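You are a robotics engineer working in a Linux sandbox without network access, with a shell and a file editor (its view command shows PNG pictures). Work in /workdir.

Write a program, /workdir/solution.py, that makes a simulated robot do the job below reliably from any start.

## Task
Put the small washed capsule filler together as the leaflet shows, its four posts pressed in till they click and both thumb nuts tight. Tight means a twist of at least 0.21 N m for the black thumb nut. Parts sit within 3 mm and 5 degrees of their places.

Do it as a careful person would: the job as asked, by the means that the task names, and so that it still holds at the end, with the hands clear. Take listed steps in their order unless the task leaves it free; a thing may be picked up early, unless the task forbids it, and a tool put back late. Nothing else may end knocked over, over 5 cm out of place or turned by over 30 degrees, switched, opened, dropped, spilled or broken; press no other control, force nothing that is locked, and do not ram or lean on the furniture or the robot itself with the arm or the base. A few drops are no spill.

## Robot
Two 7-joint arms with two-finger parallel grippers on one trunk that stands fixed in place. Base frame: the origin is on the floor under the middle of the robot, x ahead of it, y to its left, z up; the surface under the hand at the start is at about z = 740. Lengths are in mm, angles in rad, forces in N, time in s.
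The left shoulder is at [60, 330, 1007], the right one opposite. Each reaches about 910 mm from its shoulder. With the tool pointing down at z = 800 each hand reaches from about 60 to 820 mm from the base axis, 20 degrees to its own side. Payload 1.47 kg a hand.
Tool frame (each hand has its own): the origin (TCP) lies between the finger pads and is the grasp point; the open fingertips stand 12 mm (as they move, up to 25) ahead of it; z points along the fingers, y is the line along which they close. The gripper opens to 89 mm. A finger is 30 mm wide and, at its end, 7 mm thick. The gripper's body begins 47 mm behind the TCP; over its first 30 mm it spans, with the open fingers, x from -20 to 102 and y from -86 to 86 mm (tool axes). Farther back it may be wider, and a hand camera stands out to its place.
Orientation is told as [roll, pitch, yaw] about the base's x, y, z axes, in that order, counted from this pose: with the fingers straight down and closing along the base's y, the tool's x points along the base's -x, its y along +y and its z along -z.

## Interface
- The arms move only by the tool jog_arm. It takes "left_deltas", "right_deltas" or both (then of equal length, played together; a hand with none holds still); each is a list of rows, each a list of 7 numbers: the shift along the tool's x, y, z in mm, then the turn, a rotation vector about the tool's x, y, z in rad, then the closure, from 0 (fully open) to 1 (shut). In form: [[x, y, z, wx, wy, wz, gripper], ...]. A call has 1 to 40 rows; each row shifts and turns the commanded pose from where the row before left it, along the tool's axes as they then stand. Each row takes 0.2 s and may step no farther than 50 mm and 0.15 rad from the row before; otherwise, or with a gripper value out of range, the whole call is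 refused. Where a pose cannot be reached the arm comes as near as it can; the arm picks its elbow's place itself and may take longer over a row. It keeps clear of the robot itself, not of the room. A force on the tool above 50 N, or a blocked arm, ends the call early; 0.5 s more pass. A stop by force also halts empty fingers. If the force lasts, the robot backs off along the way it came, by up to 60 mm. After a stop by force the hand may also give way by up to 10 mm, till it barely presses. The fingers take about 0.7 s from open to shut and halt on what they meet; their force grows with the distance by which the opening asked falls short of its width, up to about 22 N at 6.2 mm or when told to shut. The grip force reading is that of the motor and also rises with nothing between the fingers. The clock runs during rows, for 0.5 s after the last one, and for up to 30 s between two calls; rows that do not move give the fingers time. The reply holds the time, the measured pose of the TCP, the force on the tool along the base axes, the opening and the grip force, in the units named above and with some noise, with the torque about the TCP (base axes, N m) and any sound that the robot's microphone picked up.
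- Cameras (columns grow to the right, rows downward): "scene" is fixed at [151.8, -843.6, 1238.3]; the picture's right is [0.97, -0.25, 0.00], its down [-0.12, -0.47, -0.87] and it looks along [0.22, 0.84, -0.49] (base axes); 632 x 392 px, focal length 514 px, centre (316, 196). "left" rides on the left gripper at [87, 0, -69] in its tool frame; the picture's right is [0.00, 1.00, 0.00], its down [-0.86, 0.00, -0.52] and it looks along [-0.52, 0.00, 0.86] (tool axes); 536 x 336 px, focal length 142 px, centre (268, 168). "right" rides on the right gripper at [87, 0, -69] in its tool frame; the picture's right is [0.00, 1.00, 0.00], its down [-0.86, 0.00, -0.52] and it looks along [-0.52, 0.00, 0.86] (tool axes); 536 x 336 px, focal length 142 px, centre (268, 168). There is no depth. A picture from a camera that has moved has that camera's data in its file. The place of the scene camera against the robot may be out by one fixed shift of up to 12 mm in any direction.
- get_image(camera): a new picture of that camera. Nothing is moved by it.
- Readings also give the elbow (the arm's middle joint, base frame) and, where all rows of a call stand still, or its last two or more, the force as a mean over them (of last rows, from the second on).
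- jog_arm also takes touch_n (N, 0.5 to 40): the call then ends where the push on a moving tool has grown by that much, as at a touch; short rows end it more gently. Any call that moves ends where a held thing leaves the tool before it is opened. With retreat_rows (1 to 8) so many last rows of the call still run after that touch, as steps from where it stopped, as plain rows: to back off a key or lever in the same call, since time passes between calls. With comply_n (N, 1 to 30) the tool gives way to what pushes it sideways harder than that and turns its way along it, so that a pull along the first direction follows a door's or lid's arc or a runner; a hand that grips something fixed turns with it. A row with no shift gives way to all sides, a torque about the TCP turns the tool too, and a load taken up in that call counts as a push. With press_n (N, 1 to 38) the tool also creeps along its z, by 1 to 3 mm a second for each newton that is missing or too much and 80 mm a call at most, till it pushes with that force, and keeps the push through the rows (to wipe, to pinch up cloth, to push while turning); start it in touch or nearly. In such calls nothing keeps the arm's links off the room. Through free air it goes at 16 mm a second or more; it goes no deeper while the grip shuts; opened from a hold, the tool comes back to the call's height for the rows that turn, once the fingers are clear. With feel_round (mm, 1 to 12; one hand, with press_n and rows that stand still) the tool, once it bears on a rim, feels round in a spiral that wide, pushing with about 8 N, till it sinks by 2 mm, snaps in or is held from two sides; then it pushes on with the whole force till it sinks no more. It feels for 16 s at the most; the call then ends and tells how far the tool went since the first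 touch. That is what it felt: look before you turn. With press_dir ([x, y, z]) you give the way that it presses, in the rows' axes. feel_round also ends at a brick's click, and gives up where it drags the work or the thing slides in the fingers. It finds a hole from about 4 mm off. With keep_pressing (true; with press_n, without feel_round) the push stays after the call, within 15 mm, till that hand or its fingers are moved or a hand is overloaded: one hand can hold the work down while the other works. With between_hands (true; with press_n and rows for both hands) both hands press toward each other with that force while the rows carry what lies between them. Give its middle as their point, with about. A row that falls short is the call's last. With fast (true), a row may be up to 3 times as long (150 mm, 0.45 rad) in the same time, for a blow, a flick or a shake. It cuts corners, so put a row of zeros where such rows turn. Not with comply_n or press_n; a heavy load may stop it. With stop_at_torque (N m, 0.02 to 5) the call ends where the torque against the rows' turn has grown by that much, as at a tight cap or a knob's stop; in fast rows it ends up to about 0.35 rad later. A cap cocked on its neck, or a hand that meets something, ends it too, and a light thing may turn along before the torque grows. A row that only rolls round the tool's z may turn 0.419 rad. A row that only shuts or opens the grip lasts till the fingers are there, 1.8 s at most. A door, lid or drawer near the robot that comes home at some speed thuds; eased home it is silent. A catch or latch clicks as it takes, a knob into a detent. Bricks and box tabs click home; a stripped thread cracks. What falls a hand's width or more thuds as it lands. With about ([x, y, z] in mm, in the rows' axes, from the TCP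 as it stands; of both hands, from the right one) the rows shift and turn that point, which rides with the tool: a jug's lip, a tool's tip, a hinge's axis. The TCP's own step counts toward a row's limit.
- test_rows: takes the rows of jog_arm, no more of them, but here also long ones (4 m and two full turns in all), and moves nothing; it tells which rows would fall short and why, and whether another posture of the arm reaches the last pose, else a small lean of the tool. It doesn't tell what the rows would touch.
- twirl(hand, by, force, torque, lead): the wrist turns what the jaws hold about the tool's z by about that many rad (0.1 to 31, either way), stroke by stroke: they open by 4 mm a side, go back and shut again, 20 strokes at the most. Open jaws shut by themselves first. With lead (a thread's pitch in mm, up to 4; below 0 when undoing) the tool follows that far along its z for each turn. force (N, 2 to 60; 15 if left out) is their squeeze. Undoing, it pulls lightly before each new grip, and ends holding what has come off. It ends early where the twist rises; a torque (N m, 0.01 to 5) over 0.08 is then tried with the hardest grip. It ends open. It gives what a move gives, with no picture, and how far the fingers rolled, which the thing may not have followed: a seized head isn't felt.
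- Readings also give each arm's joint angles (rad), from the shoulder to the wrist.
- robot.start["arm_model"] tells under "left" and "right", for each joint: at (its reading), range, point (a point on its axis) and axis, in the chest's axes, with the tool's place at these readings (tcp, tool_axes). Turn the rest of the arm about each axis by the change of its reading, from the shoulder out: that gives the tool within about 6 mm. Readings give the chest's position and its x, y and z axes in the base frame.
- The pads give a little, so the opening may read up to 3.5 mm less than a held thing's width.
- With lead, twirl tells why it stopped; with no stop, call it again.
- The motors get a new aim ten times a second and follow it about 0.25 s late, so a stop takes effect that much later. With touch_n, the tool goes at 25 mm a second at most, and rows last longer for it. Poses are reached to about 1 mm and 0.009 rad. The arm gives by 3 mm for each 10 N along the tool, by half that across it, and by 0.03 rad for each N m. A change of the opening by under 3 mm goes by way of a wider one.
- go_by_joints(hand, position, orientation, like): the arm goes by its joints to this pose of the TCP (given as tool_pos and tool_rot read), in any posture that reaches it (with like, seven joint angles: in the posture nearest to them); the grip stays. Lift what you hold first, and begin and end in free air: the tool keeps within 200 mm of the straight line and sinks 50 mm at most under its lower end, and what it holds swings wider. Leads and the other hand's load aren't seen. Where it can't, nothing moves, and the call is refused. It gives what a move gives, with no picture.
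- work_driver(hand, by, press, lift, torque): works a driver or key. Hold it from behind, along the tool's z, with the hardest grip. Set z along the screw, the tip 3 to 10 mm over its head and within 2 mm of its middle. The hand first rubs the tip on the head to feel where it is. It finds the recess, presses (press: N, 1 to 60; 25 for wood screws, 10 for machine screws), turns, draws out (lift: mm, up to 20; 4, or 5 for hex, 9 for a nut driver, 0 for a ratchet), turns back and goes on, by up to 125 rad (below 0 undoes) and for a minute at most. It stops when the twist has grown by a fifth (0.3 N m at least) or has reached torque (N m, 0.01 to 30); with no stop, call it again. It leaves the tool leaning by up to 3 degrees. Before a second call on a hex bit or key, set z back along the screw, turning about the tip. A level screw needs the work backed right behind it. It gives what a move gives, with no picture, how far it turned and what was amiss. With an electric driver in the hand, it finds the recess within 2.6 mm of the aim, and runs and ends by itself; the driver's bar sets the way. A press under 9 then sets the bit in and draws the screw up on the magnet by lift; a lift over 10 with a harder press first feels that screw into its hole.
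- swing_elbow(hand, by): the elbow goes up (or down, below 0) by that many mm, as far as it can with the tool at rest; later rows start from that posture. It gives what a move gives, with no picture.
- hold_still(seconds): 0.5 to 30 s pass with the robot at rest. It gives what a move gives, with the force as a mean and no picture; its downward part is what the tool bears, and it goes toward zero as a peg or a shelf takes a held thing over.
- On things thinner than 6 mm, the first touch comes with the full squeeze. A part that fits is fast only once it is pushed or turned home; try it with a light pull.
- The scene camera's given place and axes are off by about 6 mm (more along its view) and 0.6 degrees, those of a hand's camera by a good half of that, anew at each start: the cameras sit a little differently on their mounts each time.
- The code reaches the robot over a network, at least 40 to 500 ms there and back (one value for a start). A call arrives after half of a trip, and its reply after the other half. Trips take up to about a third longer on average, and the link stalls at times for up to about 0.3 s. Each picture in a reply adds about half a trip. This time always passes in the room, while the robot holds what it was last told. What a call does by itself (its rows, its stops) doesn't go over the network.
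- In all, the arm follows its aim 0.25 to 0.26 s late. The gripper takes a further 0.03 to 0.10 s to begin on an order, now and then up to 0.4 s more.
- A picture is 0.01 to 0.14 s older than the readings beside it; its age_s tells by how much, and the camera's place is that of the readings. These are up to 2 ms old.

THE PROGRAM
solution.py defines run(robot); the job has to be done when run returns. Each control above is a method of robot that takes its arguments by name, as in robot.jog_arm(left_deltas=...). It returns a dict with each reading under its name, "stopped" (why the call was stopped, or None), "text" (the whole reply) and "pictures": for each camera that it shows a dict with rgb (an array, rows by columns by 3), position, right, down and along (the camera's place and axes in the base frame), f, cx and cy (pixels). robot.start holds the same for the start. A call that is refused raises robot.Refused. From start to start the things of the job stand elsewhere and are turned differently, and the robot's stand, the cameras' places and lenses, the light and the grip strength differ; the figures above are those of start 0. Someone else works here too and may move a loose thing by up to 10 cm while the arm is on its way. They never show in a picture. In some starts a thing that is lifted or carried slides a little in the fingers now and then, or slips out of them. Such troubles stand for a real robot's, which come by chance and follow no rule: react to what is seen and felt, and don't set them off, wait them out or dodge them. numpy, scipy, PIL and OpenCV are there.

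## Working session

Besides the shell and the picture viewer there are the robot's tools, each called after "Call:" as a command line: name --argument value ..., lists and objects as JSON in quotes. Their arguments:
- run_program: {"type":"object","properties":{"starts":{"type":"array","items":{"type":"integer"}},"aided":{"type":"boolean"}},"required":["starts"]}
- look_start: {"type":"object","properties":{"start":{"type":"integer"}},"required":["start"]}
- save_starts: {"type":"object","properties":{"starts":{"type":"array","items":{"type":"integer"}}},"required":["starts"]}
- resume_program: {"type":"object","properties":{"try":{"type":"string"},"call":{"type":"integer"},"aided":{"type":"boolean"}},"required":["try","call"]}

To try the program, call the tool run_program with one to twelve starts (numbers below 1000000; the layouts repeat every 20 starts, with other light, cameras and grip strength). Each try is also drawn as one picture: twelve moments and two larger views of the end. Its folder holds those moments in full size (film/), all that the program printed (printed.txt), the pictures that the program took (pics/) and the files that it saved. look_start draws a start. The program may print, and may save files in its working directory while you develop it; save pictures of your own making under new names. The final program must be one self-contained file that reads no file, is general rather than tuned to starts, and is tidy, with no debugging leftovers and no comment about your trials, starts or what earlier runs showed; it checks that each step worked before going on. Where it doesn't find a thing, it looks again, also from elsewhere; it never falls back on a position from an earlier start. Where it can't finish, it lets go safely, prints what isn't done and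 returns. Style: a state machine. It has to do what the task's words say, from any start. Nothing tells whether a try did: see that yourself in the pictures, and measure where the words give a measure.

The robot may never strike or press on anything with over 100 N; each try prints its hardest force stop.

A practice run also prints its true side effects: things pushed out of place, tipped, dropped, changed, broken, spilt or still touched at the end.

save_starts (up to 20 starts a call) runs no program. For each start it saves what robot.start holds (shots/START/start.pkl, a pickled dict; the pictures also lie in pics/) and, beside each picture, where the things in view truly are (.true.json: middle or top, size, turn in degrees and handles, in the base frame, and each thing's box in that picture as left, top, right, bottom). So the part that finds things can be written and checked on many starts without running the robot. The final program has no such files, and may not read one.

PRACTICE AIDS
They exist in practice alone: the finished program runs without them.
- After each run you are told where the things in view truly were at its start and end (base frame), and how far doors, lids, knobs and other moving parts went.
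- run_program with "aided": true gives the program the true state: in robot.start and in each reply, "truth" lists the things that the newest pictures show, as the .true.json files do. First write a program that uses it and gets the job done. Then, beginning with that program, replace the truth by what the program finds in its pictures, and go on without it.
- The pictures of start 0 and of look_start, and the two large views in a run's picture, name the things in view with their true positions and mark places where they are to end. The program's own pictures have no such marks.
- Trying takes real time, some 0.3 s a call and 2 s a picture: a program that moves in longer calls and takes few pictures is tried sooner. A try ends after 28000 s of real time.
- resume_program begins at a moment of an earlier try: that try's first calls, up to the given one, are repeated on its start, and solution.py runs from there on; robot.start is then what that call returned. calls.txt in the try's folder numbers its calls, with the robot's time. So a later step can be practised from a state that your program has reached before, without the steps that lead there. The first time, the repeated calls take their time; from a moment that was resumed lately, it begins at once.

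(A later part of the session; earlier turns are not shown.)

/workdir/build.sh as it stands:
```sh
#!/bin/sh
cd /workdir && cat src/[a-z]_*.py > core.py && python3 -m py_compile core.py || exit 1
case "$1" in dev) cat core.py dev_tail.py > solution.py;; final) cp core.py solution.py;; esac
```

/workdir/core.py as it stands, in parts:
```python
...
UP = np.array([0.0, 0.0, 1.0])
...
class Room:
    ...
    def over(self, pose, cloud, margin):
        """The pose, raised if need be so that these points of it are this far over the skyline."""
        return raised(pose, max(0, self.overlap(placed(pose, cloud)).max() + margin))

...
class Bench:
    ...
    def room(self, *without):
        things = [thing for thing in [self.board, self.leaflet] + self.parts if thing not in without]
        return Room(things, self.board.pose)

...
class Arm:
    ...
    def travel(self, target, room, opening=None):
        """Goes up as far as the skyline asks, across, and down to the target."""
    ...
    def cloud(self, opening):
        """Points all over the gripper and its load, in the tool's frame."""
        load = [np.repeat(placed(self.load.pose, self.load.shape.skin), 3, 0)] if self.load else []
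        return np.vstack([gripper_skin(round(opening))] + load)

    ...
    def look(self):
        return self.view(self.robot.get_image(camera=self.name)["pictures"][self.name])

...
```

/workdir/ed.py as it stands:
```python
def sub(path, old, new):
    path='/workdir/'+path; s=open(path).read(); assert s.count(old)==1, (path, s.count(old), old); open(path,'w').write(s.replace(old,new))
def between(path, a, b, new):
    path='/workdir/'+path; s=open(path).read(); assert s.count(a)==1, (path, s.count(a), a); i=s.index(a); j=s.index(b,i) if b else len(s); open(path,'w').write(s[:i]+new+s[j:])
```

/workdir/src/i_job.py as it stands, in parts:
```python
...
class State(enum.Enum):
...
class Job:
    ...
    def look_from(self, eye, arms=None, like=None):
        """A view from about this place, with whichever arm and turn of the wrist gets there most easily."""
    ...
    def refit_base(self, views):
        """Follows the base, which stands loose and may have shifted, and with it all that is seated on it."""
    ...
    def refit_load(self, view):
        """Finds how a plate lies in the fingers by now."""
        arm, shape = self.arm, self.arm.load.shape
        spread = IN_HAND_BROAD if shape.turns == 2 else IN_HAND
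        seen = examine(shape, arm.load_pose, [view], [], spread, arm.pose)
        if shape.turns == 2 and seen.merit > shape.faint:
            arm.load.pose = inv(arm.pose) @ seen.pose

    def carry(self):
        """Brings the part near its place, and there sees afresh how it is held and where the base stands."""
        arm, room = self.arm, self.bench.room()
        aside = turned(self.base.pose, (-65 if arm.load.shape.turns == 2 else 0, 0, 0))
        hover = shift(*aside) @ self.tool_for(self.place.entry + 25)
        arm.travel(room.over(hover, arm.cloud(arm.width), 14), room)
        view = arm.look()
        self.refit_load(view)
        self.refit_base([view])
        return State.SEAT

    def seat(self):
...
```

```bash
cd /workdir
python3 - <<'E'
from ed import *
sub('src/i_job.py','''        arm.travel(room.over(hover, arm.cloud(arm.width), 14), room)
        view = arm.look()
        self.refit_load(view)
        self.refit_base([view])
        return State.SEAT
''','''        if (hover @ arm.mount)[2, 2] > -0.6:
            self.refit_base(self.look_from(self.base.middle + 170 * UP))
            return State.SEAT
        arm.travel(room.over(hover, arm.cloud(arm.width), 14), room)
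        view = arm.look()
        self.refit_load(view)
        self.refit_base([view])
        return State.SEAT
''')
E
./build.sh dev
```

```text
(no output)
```

Call:
run_program --starts '[0,4,6,9]' --aided true

```text
start 0: the program ran to its end; ended at 278 s after 204 calls; force stops 0; side effects: none; picture: runs/016_start0/film.png
truly, at the start (base frame, mm): coil spring middle [447.0, -358.0, 750.0], turned -159.0 degrees; coil spring middle [452.0, -269.0, 762.0], turned 39.0 degrees; coil spring middle [574.0, -269.0, 750.0], turned -166.0 degrees; coil spring middle [344.0, 12.0, 762.0], turned -73.0 degrees; ejector plate middle [537.0, 313.0, 760.0], turned -17.0 degrees; long hole plate middle [285.0, 10.0, 770.0], turned -90.0 degrees; small middle plate middle [275.0, 235.0, 768.0], turned -90.0 degrees; small capping plate middle [377.0, 235.0, 769.0], turned -90.0 degrees; small guard frame middle [344.0, -374.0, 752.0], turned -135.0 degrees; steel washer middle [447.0, -155.0, 761.0], turned -90.0 degrees; steel washer middle [447.0, -195.0, 761.0], turned -90.0 degrees; small blue tamper middle [510.0, -215.0, 770.0], turned -90.0 degrees; white scraper card middle [525.0, 10.0, 779.0], turned -90.0 degrees; guide post middle [345.0, -155.0, 795.0], turned -90.0 degrees; guide post middle [345.0, -195.0, 795.0], turned -90.0 degrees; guide post middle [345.0, -235.0, 795.0], turned -90.0 degrees
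truly, at the end (base frame, mm): coil spring middle [447.0, -358.0, 750.0], turned -159.0 degrees; coil spring middle [452.0, -269.0, 762.0], turned 39.0 degrees; coil spring middle [574.0, -269.0, 750.0], turned -166.0 degrees; coil spring middle [344.0, 12.0, 762.0], turned -73.0 degrees; ejector plate middle [537.0, 313.0, 760.0], turned -17.0 degrees; long hole plate middle [285.0, 10.0, 770.0], turned -90.0 degrees; small middle plate middle [275.0, 235.0, 768.0], turned -90.0 degrees; small capping plate middle [377.0, 235.0, 769.0], turned -90.0 degrees; small guard frame middle [344.0, -374.0, 752.0], turned -135.0 degrees; steel washer middle [447.0, -155.0, 761.0], turned -90.0 degrees; steel washer middle [447.0, -195.0, 761.0], turned -90.0 degrees; small blue tamper middle [510.0, -215.0, 770.0], turned -90.0 degrees; white scraper card middle [525.0, 10.0, 779.0], turned -90.0 degrees; guide post middle [463.0, 81.0, 802.0], turned -76.0 degrees; guide post middle [427.0, 81.0, 802.0], turned -75.0 degrees; guide post middle [426.0, -59.0, 802.0], turned -60.0 degrees
4 placed, 278s; approach: the ejector plate cannot be taken as it lies; approach: the ejector plate cannot be taken as it lies; approach: the ejector plate cannot be taken as it lies; approach: the ejector plate cannot be taken as it lies; approach: the ejector plate cannot be taken as it lies; not done: ejector plate, spring, spring, spring, spring, long plate, washer, washer, thumb nut, thumb nut, middle plate, capping plate, guard frame, scraper card, tamper, tightening

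start 4: the program ran to its end; ended at 747 s after 563 calls; force stops 0; side effects: none; picture: runs/016_start4/film.png
truly, at the start (base frame, mm): coil spring middle [446.0, 144.0, 762.0], turned 118.0 degrees; coil spring middle [312.0, 201.0, 747.0], turned 93.0 degrees; coil spring middle [508.0, -47.0, 762.0], turned 48.0 degrees; coil spring middle [435.0, -20.0, 762.0], turned -88.0 degrees; ejector plate middle [580.0, 335.0, 772.0], turned -90.0 degrees; long hole plate middle [385.0, 110.0, 770.0], turned -90.0 degrees; small middle plate middle [375.0, 335.0, 768.0], turned -90.0 degrees; small capping plate middle [477.0, 335.0, 769.0], turned -90.0 degrees; small guard frame middle [370.0, -115.0, 770.0], turned -90.0 degrees; small blue tamper middle [610.0, -115.0, 770.0], turned -90.0 degrees; white scraper card middle [625.0, 110.0, 779.0], turned -90.0 degrees; guide post middle [445.0, -55.0, 795.0], turned -90.0 degrees; guide post middle [445.0, -95.0, 795.0], turned -90.0 degrees; guide post middle [445.0, -135.0, 795.0], turned -90.0 degrees; guide post middle [445.0, -175.0, 795.0], turned -90.0 degrees; black thumb nut middle [299.0, -131.0, 748.0], turned 2.0 degrees
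truly, at the end (base frame, mm): ejector plate middle [532.0, 127.0, 778.0], turned -83.0 degrees; long hole plate middle [532.0, 127.0, 801.0], turned -83.0 degrees; small middle plate middle [375.0, 335.0, 768.0], turned -90.0 degrees; small capping plate middle [477.0, 258.0, 834.0], turned 120.0 degrees; small guard frame middle [370.0, -115.0, 770.0], turned -90.0 degrees; steel washer middle [517.0, 238.0, 808.0], turned -49.0 degrees; small blue tamper middle [610.0, -115.0, 770.0], turned -90.0 degrees; white scraper card middle [625.0, 110.0, 779.0], turned -90.0 degrees; guide post middle [541.0, 199.0, 802.0], turned -53.0 degrees; guide post middle [505.0, 194.0, 802.0], turned -53.0 degrees; guide post middle [559.0, 60.0, 802.0], turned -68.0 degrees; guide post middle [523.0, 55.0, 802.0], turned -68.0 degrees; black thumb nut middle [565.0, 10.0, 820.0], turned 75.0 degrees; black thumb nut middle [456.0, -246.0, 748.0], turned 120.0 degrees; cloth tray middle [425.0, -725.0, 762.0], turned -90.0 degrees; divider middle [665.0, -500.0, 774.0], turned 0.0 degrees
12 placed, 747s; check: the thumb nut is not in its place; the thumb nut is no longer where it was; seat: the thumb nut does not find its way; seat: the thumb nut does not find its way; seat: the thumb nut does not find its way; not done: thumb nut, thumb nut, middle plate, capping plate, guard frame, scraper card, tamper, tightening

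start 6: the program ran to its end; ended at 626 s after 470 calls; force stops 0; side effects: none; picture: runs/016_start6/film.png
truly, at the start (base frame, mm): coil spring middle [360.0, -377.0, 750.0], turned 59.0 degrees; coil spring middle [500.0, -352.0, 762.0], turned -143.0 degrees; coil spring middle [506.0, -403.0, 750.0], turned -40.0 degrees; coil spring middle [278.0, -146.0, 762.0], turned -60.0 degrees; ejector plate middle [530.0, 185.0, 772.0], turned -90.0 degrees; long hole plate middle [335.0, -40.0, 770.0], turned -90.0 degrees; small middle plate middle [325.0, 185.0, 768.0], turned -90.0 degrees; small capping plate middle [427.0, 185.0, 769.0], turned -90.0 degrees; small guard frame middle [320.0, -265.0, 770.0], turned -90.0 degrees; steel washer middle [497.0, -205.0, 761.0], turned -90.0 degrees; steel washer middle [497.0, -245.0, 761.0], turned -90.0 degrees; small blue tamper middle [581.0, -228.0, 770.0], turned -80.0 degrees; white scraper card middle [575.0, -40.0, 779.0], turned -90.0 degrees; guide post middle [395.0, -205.0, 795.0], turned -90.0 degrees; guide post middle [395.0, -245.0, 795.0], turned -90.0 degrees; guide post middle [395.0, -285.0, 795.0], turned -90.0 degrees
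truly, at the end (base frame, mm): coil spring middle [476.0, -110.0, 785.0], turned -123.0 degrees; coil spring middle [514.0, 29.0, 785.0], turned 13.0 degrees; coil spring middle [512.0, -111.0, 785.0], turned -46.0 degrees; ejector plate middle [494.0, -41.0, 778.0], turned -91.0 degrees; long hole plate middle [494.0, -42.0, 801.0], turned -91.0 degrees; small middle plate middle [325.0, 185.0, 768.0], turned -90.0 degrees; small capping plate middle [427.0, 185.0, 769.0], turned -90.0 degrees; small guard frame middle [320.0, -265.0, 770.0], turned -90.0 degrees; steel washer middle [501.0, -206.0, 759.0], turned -99.0 degrees; steel washer middle [497.0, -245.0, 761.0], turned -90.0 degrees; small blue tamper middle [581.0, -228.0, 770.0], turned -80.0 degrees; white scraper card middle [575.0, -40.0, 779.0], turned -90.0 degrees; guide post middle [512.0, -111.0, 802.0], turned -91.0 degrees; guide post middle [476.0, -111.0, 802.0], turned -80.0 degrees; guide post middle [514.0, 29.0, 802.0], turned -61.0 degrees; guide post middle [478.0, 29.0, 802.0], turned -47.0 degrees
10 placed, 626s; check: the long plate is not in its place; pick: the fingers did not get hold of the washer; the washer is no longer where it was; the washer is no longer where it was; the washer is no longer where it was; the washer is no longer where it was; not done: washer, washer, thumb nut, thumb nut, middle plate, capping plate, guard frame, scraper card, tamper, tightening

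start 9: the program ran to its end; ended at 572 s after 398 calls; force stops 0; side effects: none; picture: runs/016_start9/film.png
truly, at the start (base frame, mm): coil spring middle [211.0, 55.0, 750.0], turned -108.0 degrees; coil spring middle [197.0, -70.0, 750.0], turned 59.0 degrees; coil spring middle [556.0, -18.0, 750.0], turned 13.0 degrees; coil spring middle [367.0, -377.0, 747.0], turned -1.0 degrees; ejector plate middle [480.0, 185.0, 772.0], turned -90.0 degrees; long hole plate middle [285.0, -40.0, 770.0], turned -90.0 degrees; small middle plate middle [275.0, 185.0, 768.0], turned -90.0 degrees; small capping plate middle [377.0, 185.0, 769.0], turned -90.0 degrees; small guard frame middle [270.0, -265.0, 770.0], turned -90.0 degrees; steel washer middle [447.0, -205.0, 761.0], turned -90.0 degrees; steel washer middle [447.0, -245.0, 761.0], turned -90.0 degrees; small blue tamper middle [513.0, -394.0, 758.0], turned 19.0 degrees; white scraper card middle [525.0, -40.0, 779.0], turned -90.0 degrees; guide post middle [345.0, -205.0, 795.0], turned -90.0 degrees; guide post middle [345.0, -245.0, 795.0], turned -90.0 degrees; guide post middle [345.0, -285.0, 795.0], turned -90.0 degrees
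truly, at the end (base frame, mm): coil spring middle [463.0, 30.0, 785.0], turned -129.0 degrees; coil spring middle [427.0, -110.0, 785.0], turned 29.0 degrees; ejector plate middle [445.0, -40.0, 778.0], turned -90.0 degrees; long hole plate middle [446.0, -40.0, 801.0], turned -90.0 degrees; small middle plate middle [275.0, 185.0, 768.0], turned -90.0 degrees; small capping plate middle [377.0, 185.0, 769.0], turned -90.0 degrees; small guard frame middle [270.0, -265.0, 770.0], turned -90.0 degrees; steel washer middle [447.0, -245.0, 761.0], turned -90.0 degrees; small blue tamper middle [513.0, -394.0, 758.0], turned 19.0 degrees; white scraper card middle [525.0, -40.0, 779.0], turned -90.0 degrees; guide post middle [463.0, -110.0, 802.0], turned -90.0 degrees; guide post middle [427.0, -110.0, 802.0], turned -75.0 degrees; guide post middle [463.0, 30.0, 802.0], turned -60.0 degrees; guide post middle [427.0, 30.0, 802.0], turned -43.0 degrees; black thumb nut middle [436.0, -313.0, 760.0], turned -105.0 degrees; black thumb nut middle [199.0, -168.0, 748.0], turned -74.0 degrees
10 placed, 572s; check: the washer is not in its place; pick: the fingers did not get hold of the washer; approach: the washer cannot be taken as it lies; approach: the washer cannot be taken as it lies; approach: the washer cannot be taken as it lies; not done: washer, washer, thumb nut, thumb nut, middle plate, capping plate, guard frame, scraper card, tamper, tightening
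```

```bash
cd /workdir; ./L 016_start0 0 999 "jog\|CHOOSE\|RECOV\|>>" | awk '/APPROACH ej/{f=1} f' | head -6; echo; ./L 016_start4 0 999 "CHOOSE\|RECOV\|>>" | awk '/APPROACH washer/{f=1} f' | grep -v "^\[[0-9]* [0-9]*s\] \(PICK\|CARRY\)" | awk '/APPROACH thumb/{g=1} g' | head -75
```

```text
[203 270s] APPROACH ejector plate
[203 270s] MISHAP the ejector plate cannot be taken as it lies
[203 270s] APPROACH ejector plate
[203 270s] MISHAP the ejector plate cannot be taken as it lies
[203 270s] APPROACH ejector plate
[203 270s] MISHAP the ejector plate cannot be taken as it lies

[426 529s] APPROACH thumb nut
[427 529s] plan left direct hold 0 open 40.8 34.8 wind [1.09 1.] goal [544.99 223.24 815.]
[429 532s] jog l 8 [383.7 -108.6 818.4] [0. 0. 0.27] F [0.6 -0.6 0.8] M -0.03 w 41.1 
[431 534s] jog l 3 [299.2 -129.1 813.5] [0. 0. 0.01] F [0. 0. -0.6] M -0.01 w 41.1 
[432 534s] cand thumb nut m0.90 [298.73 -130.79 748.95] yaw4.9 tilt0.0 
[432 534s] confirm True thumb nut m0.91 [298.76 -130.8 748.89] yaw23.5 tilt0.0 
[433 534s] plan left direct hold 0 open 40.8 34.8 wind [1.09 1.] goal [544.99 223.24 815.]
[434 537s] jog l 3 [298.7 -131.7 789.6] [0. 0. -0.] F [-0.1 0. -0.7] M -0.01 w 41.1 
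[435 538s] jog l 1 [298.6 -130.9 790.] [0. 0. -0.] F [0. 0.5 0.3] M 0.01 w 41.1 
[436 540s] jog l 7 {'touch_n': 4} [298.7 -131.5 768.6] [0. 0. -0.] F [0. -1.1 -1.1] M -0.01 w 41.1 
[437 541s] jog l 2 [298.7 -131.5 768.5] [0. 0. -0.] F [-0.3 -0.2 0.3] M -0.01 w 28.1 
[438 542s] jog l 4 [298. -131.5 795.] [0. 0. -0.] F [0.4 -0.8 -1.] M -0.02 w 28.1 
[439 546s] jog l 15 [544.8 223.3 883.3] [-0. 0. 0.78] F [0.3 -0.6 0.] M 0.01 w 28.1 
[440 546s] load shift [0. 0. 0.] [0. 0. 0.] thumb nut m0.70 [545.96 223.75 862.14] yaw45.2 tilt2.2 | before 
[442 548s] jog l 4 [561.2 66.3 903.5] [0. -0. 0.53] F [-0.2 0.1 -0.3] M 0.0 w 28.1 
[445 550s] jog l 5 [546.6 263.5 907.1] [0. 0. 0.78] F [0.1 0.4 -0.4] M -0.03 w 28.1 
[446 550s] base [552.04 124.56 752.] -179.6 moved 15.0 m0.72
[446 550s] SEAT thumb nut
[447 560s] jog l 23 [552.9 14.1 884.3] [0.01 -0. -2.35] F [-0.2 -0.4 0.] M -0.01 w 27.2 
[448 561s] jog l 2 [553.2 12. 871.5] [-0. 0. -2.35] F [0.5 0.2 0.] M -0.03 w 27.2 
[449 563s] jog l 5 {'touch_n': 3} [553.1 13. 854.4] [-0. 0. -2.35] F [0.1 0.4 -0.5] M -0.01 w 27.2 
[450 564s] jog l 1 [553.6 12. 853.1] [-0. 0. -2.35] F [-0.3 -0.7 0.4] M -0.02 w 27.2 
[451 564s] jog l 1 [552.1 12.6 853.1] [-0. 0. -2.35] F [0.2 0. 0.3] M 0.0 w 27.2 
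[452 565s] jog l 1 [552.6 11.7 854.2] [-0. 0. -2.35] F [0.8 0.1 -0.1] M -0.03 w 27.2 
[453 566s] jog l 1 [552.9 13. 853.8] [-0. 0. -2.35] F [0.1 1.1 0.2] M -0.01 w 27.2 
[454 568s] jog l 7 {'touch_n': 3} [553.4 12.7 846.2] [-0. 0. -2.35] F [0.8 -0.4 -0.3] M -0.02 w 27.2 {'stopped': 'row 7 (left hand): TOUCH
[455 572s] jog l 3 {'press_n': 5, 'feel_round': 4} [554.7 13.3 835.] [0. 0. -2.35] F [-0.8 0.8 0.4] M -0.01 w 27.2 {'stopped': 'row 3 (left hand): it sank and bears again, or is held from two sides; t
[456 573s] jog l 2 [554.7 13.3 835.] [0. 0. -2.35] F [0. 0. 0.7] M -0.02 w 35.0 
[457 575s] jog l 5 [554.6 14.2 875.1] [0. 0. -2.35] F [-0.9 0.1 0.] M 0.04 w 35.0 
[458 576s] jog l 2 [555.6 12.5 904.] [0. 0. -2.35] F [-0.2 1.2 -0.6] M 0.0 w 35.0 
[458 576s] CHECK thumb nut
[461 578s] jog l 4 [566.8 137.4 906.5] [-0. 0. -2.09] F [0.2 0.4 -0.1] M -0.02 w 35.0 
[464 580s] jog l 5 [549.6 -25.5 905.4] [0. 0. -2.36] F [-0.9 -1.4 0.4] M -0.01 w 35.0 
[465 580s] base [545.69 110.17 752.] -0.41 moved 15.7 m0.87
[467 587s] jog l 5 [506.2 144.5 904.3] [0. 0. -2.1] F [0. 0.3 -0.4] M 0.03 w 35.0 
[470 589s] jog l 3 [432. 194.9 906.] [-0. -0. -2.1] F [0.4 1. -0.3] M 0.01 w 35.0 
[471 589s] seen False thumb nut m0.10 [548.44 226.33 819.31] yaw-0.8 tilt0.5 off [1.96 4.16 -3.69]
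[471 589s] MISHAP the thumb nut is not in its place
[471 589s] APPROACH thumb nut
[472 589s] plan left direct hold 0 open 40.8 34.8 wind [4.67 4.66] goal [546.48 222.17 815.]
[474 591s] jog l 3 [506.9 147.3 878.2] [0. -0. -2.09] F [0.1 -0.2 -0.5] M -0.01 w 40.7 
[476 593s] jog l 5 [546.7 221.6 887.1] [0. 0. -1.84] F [-0.1 0.1 0.3] M 0.02 w 40.7 
[477 593s] cand thumb nut m0.29 [555.38 210.91 829.87] yaw-7.0 tilt0.3 
[477 593s] confirm False thumb nut m0.00 [546.48 222.17 823.] yaw-0.4 tilt0.0 
[477 593s] SEARCH thumb nut
[479 598s] jog l 4 [461.9 85.2 881.8] [0. 0.01 -2.09] F [0. 0. -1.] M 0.01 w 40.7 
[480 600s] jog l 3 [464.8 86.5 865.6] [-0.01 -0. -2.1] F [0.1 0.4 0.] M -0.01 w 40.7 
[483 601s] jog l 3 [460.9 206.4 863.4] [0. -0.01 -2.09] F [-1.6 0.1 -0.2] M 0.04 w 40.7 
[484 601s] cand thumb nut m0.67 [480.1 293.99 788.31] yaw91.5 tilt89.9 
[484 601s] cand thumb nut m0.54 [494.44 256.52 783.33] yaw17.3 tilt90.1 
[484 601s] cand thumb nut m0.43 [467.72 312.29 781.96] yaw-1.0 tilt0.1 
[484 601s] cand thumb nut m0.40 [531.39 236.56 783.8] yaw84.8 tilt90.1 
[486 608s] jog l 1 [438.6 217.5 838.1] [0. 0. -2.09] F [0.5 0.7 0.] M -0.02 w 40.7 
[489 609s] jog l 2 [387. 257.1 836.3] [0.01 0.01 -2.1] F [-0.5 0.1 0.8] M -0.01 w 40.7 
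[490 609s] cand thumb nut m0.42 [471.15 294.74 781.78] yaw-7.6 tilt0.3 
[490 609s] confirm False thumb nut m0.67 [480.1 293.99 788.31] yaw91.5 tilt89.9 
[492 614s] jog l 2 [434.5 195.1 831.5] [-0.01 -0. -2.35] F [-1. 0.6 -0.3] M -0.01 w 40.7 
[495 615s] jog l 2 [383.2 234. 829.9] [0.01 0. -2.35] F [-0.6 -0.6 -0.4] M 0.01 w 40.7 
[496 615s] cand thumb nut m0.23 [487.56 268.47 782.79] yaw2.9 tilt0.1 
[496 615s] confirm False thumb nut m0.54 [494.44 256.52 783.33] yaw17.3 tilt90.1 
[498 622s] jog l 8 [582.4 254. 866.] [-0.01 -0. -2.1] F [-0.2 1.1 -0.3] M 0.0 w 40.7 
[501 624s] jog l 9 [540.7 109.9 881.3] [-0.01 0. -3.14] F [0.3 1.1 0.4] M -0.02 w 40.7 
[502 625s] jog l 3 [538.9 112.3 863.2] [0.01 -0. -3.14] F [0. -0.2 -0.1] M 0.03 w 40.7 
[505 628s] jog l 6 [320.4 114.8 864.6] [0. 0. 2.88] F [-0.6 0.8 0.5] M 0.04 w 40.7 
[508 630s] jog l 6 [331.8 307.4 864.7] [0.01 -0.01 -2.62] F [0.6 1.2 -0.2] M 0.02 w 40.7 
[509 630s] cand thumb nut m1.21 [553.52 14.01 815.36] yaw-2.9 tilt0.1 err[-0.48 0.01 0.36] tt 0
[509 630s] cand thumb nut m1.14 [764.86 191.46 789.06] yaw141.3 tilt89.5 
[509 630s] cand thumb nut m0.74 [714.21 36.95 764.91] yaw105.7 tilt90.0 
[509 630s] cand thumb nut m0.71 [725.81 128.64 786.5] yaw22.3 tilt90.0 
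[509 630s] APPROACH thumb nut
[510 630s] plan left direct hold 0 open 32.2 34.8 wind [4.5 4.4] goal [546.48 222.17 815.]
[512 639s] jog l 10 [477.1 -33.6 870.7] [-0.01 0. -2.62] F [-0.3 0.6 0.7] M 0.0 w 40.0 
[514 641s] jog l 5 [554.6 16.4 886.2] [0. 0. -2.36] F [-0.7 0.6 0.3] M -0.01 w 40.0 
[515 641s] cand thumb nut m0.98 [554.06 13.88 814.95] yaw-0.6 tilt0.0 
[515 641s] confirm True thumb nut m0.98 [554.06 13.88 814.95] yaw-0.6 tilt0.0 
```

```bash
cd /workdir; wc -l src/*.py dev_tail.py; ls; ls runs | tail -20
```

```text
  121 src/a_head.py
  148 src/b_solids.py
  125 src/c_parts.py
  249 src/d_vision.py
   67 src/e_search.py
  202 src/f_bench.py
  213 src/g_arm.py
  185 src/h_plan.py
  525 src/i_job.py
   82 dev_tail.py
 1917 total
L
__pycache__
build.sh
core.py
dev_tail.py
dims.py
ed.py
fit0.py
leaflets.pkl
lib0.py
lib1.py
mount0.pkl
mounts.pkl
off.py
pics
rec.py
runs
shots
solution.py
src
start0
t1.py
t2.py
t3.py
t4.py
t5.py
t6.py
t7.py
v
viz.py
012_start0
012_start12
012_start15
012_start19
012_start4
012_start9
013_start0
013_start1
013_start3
014_start0
014_start1
014_start4
015_start0
015_start1
015_start4
015_start6
016_start0
016_start4
016_start6
016_start9
```

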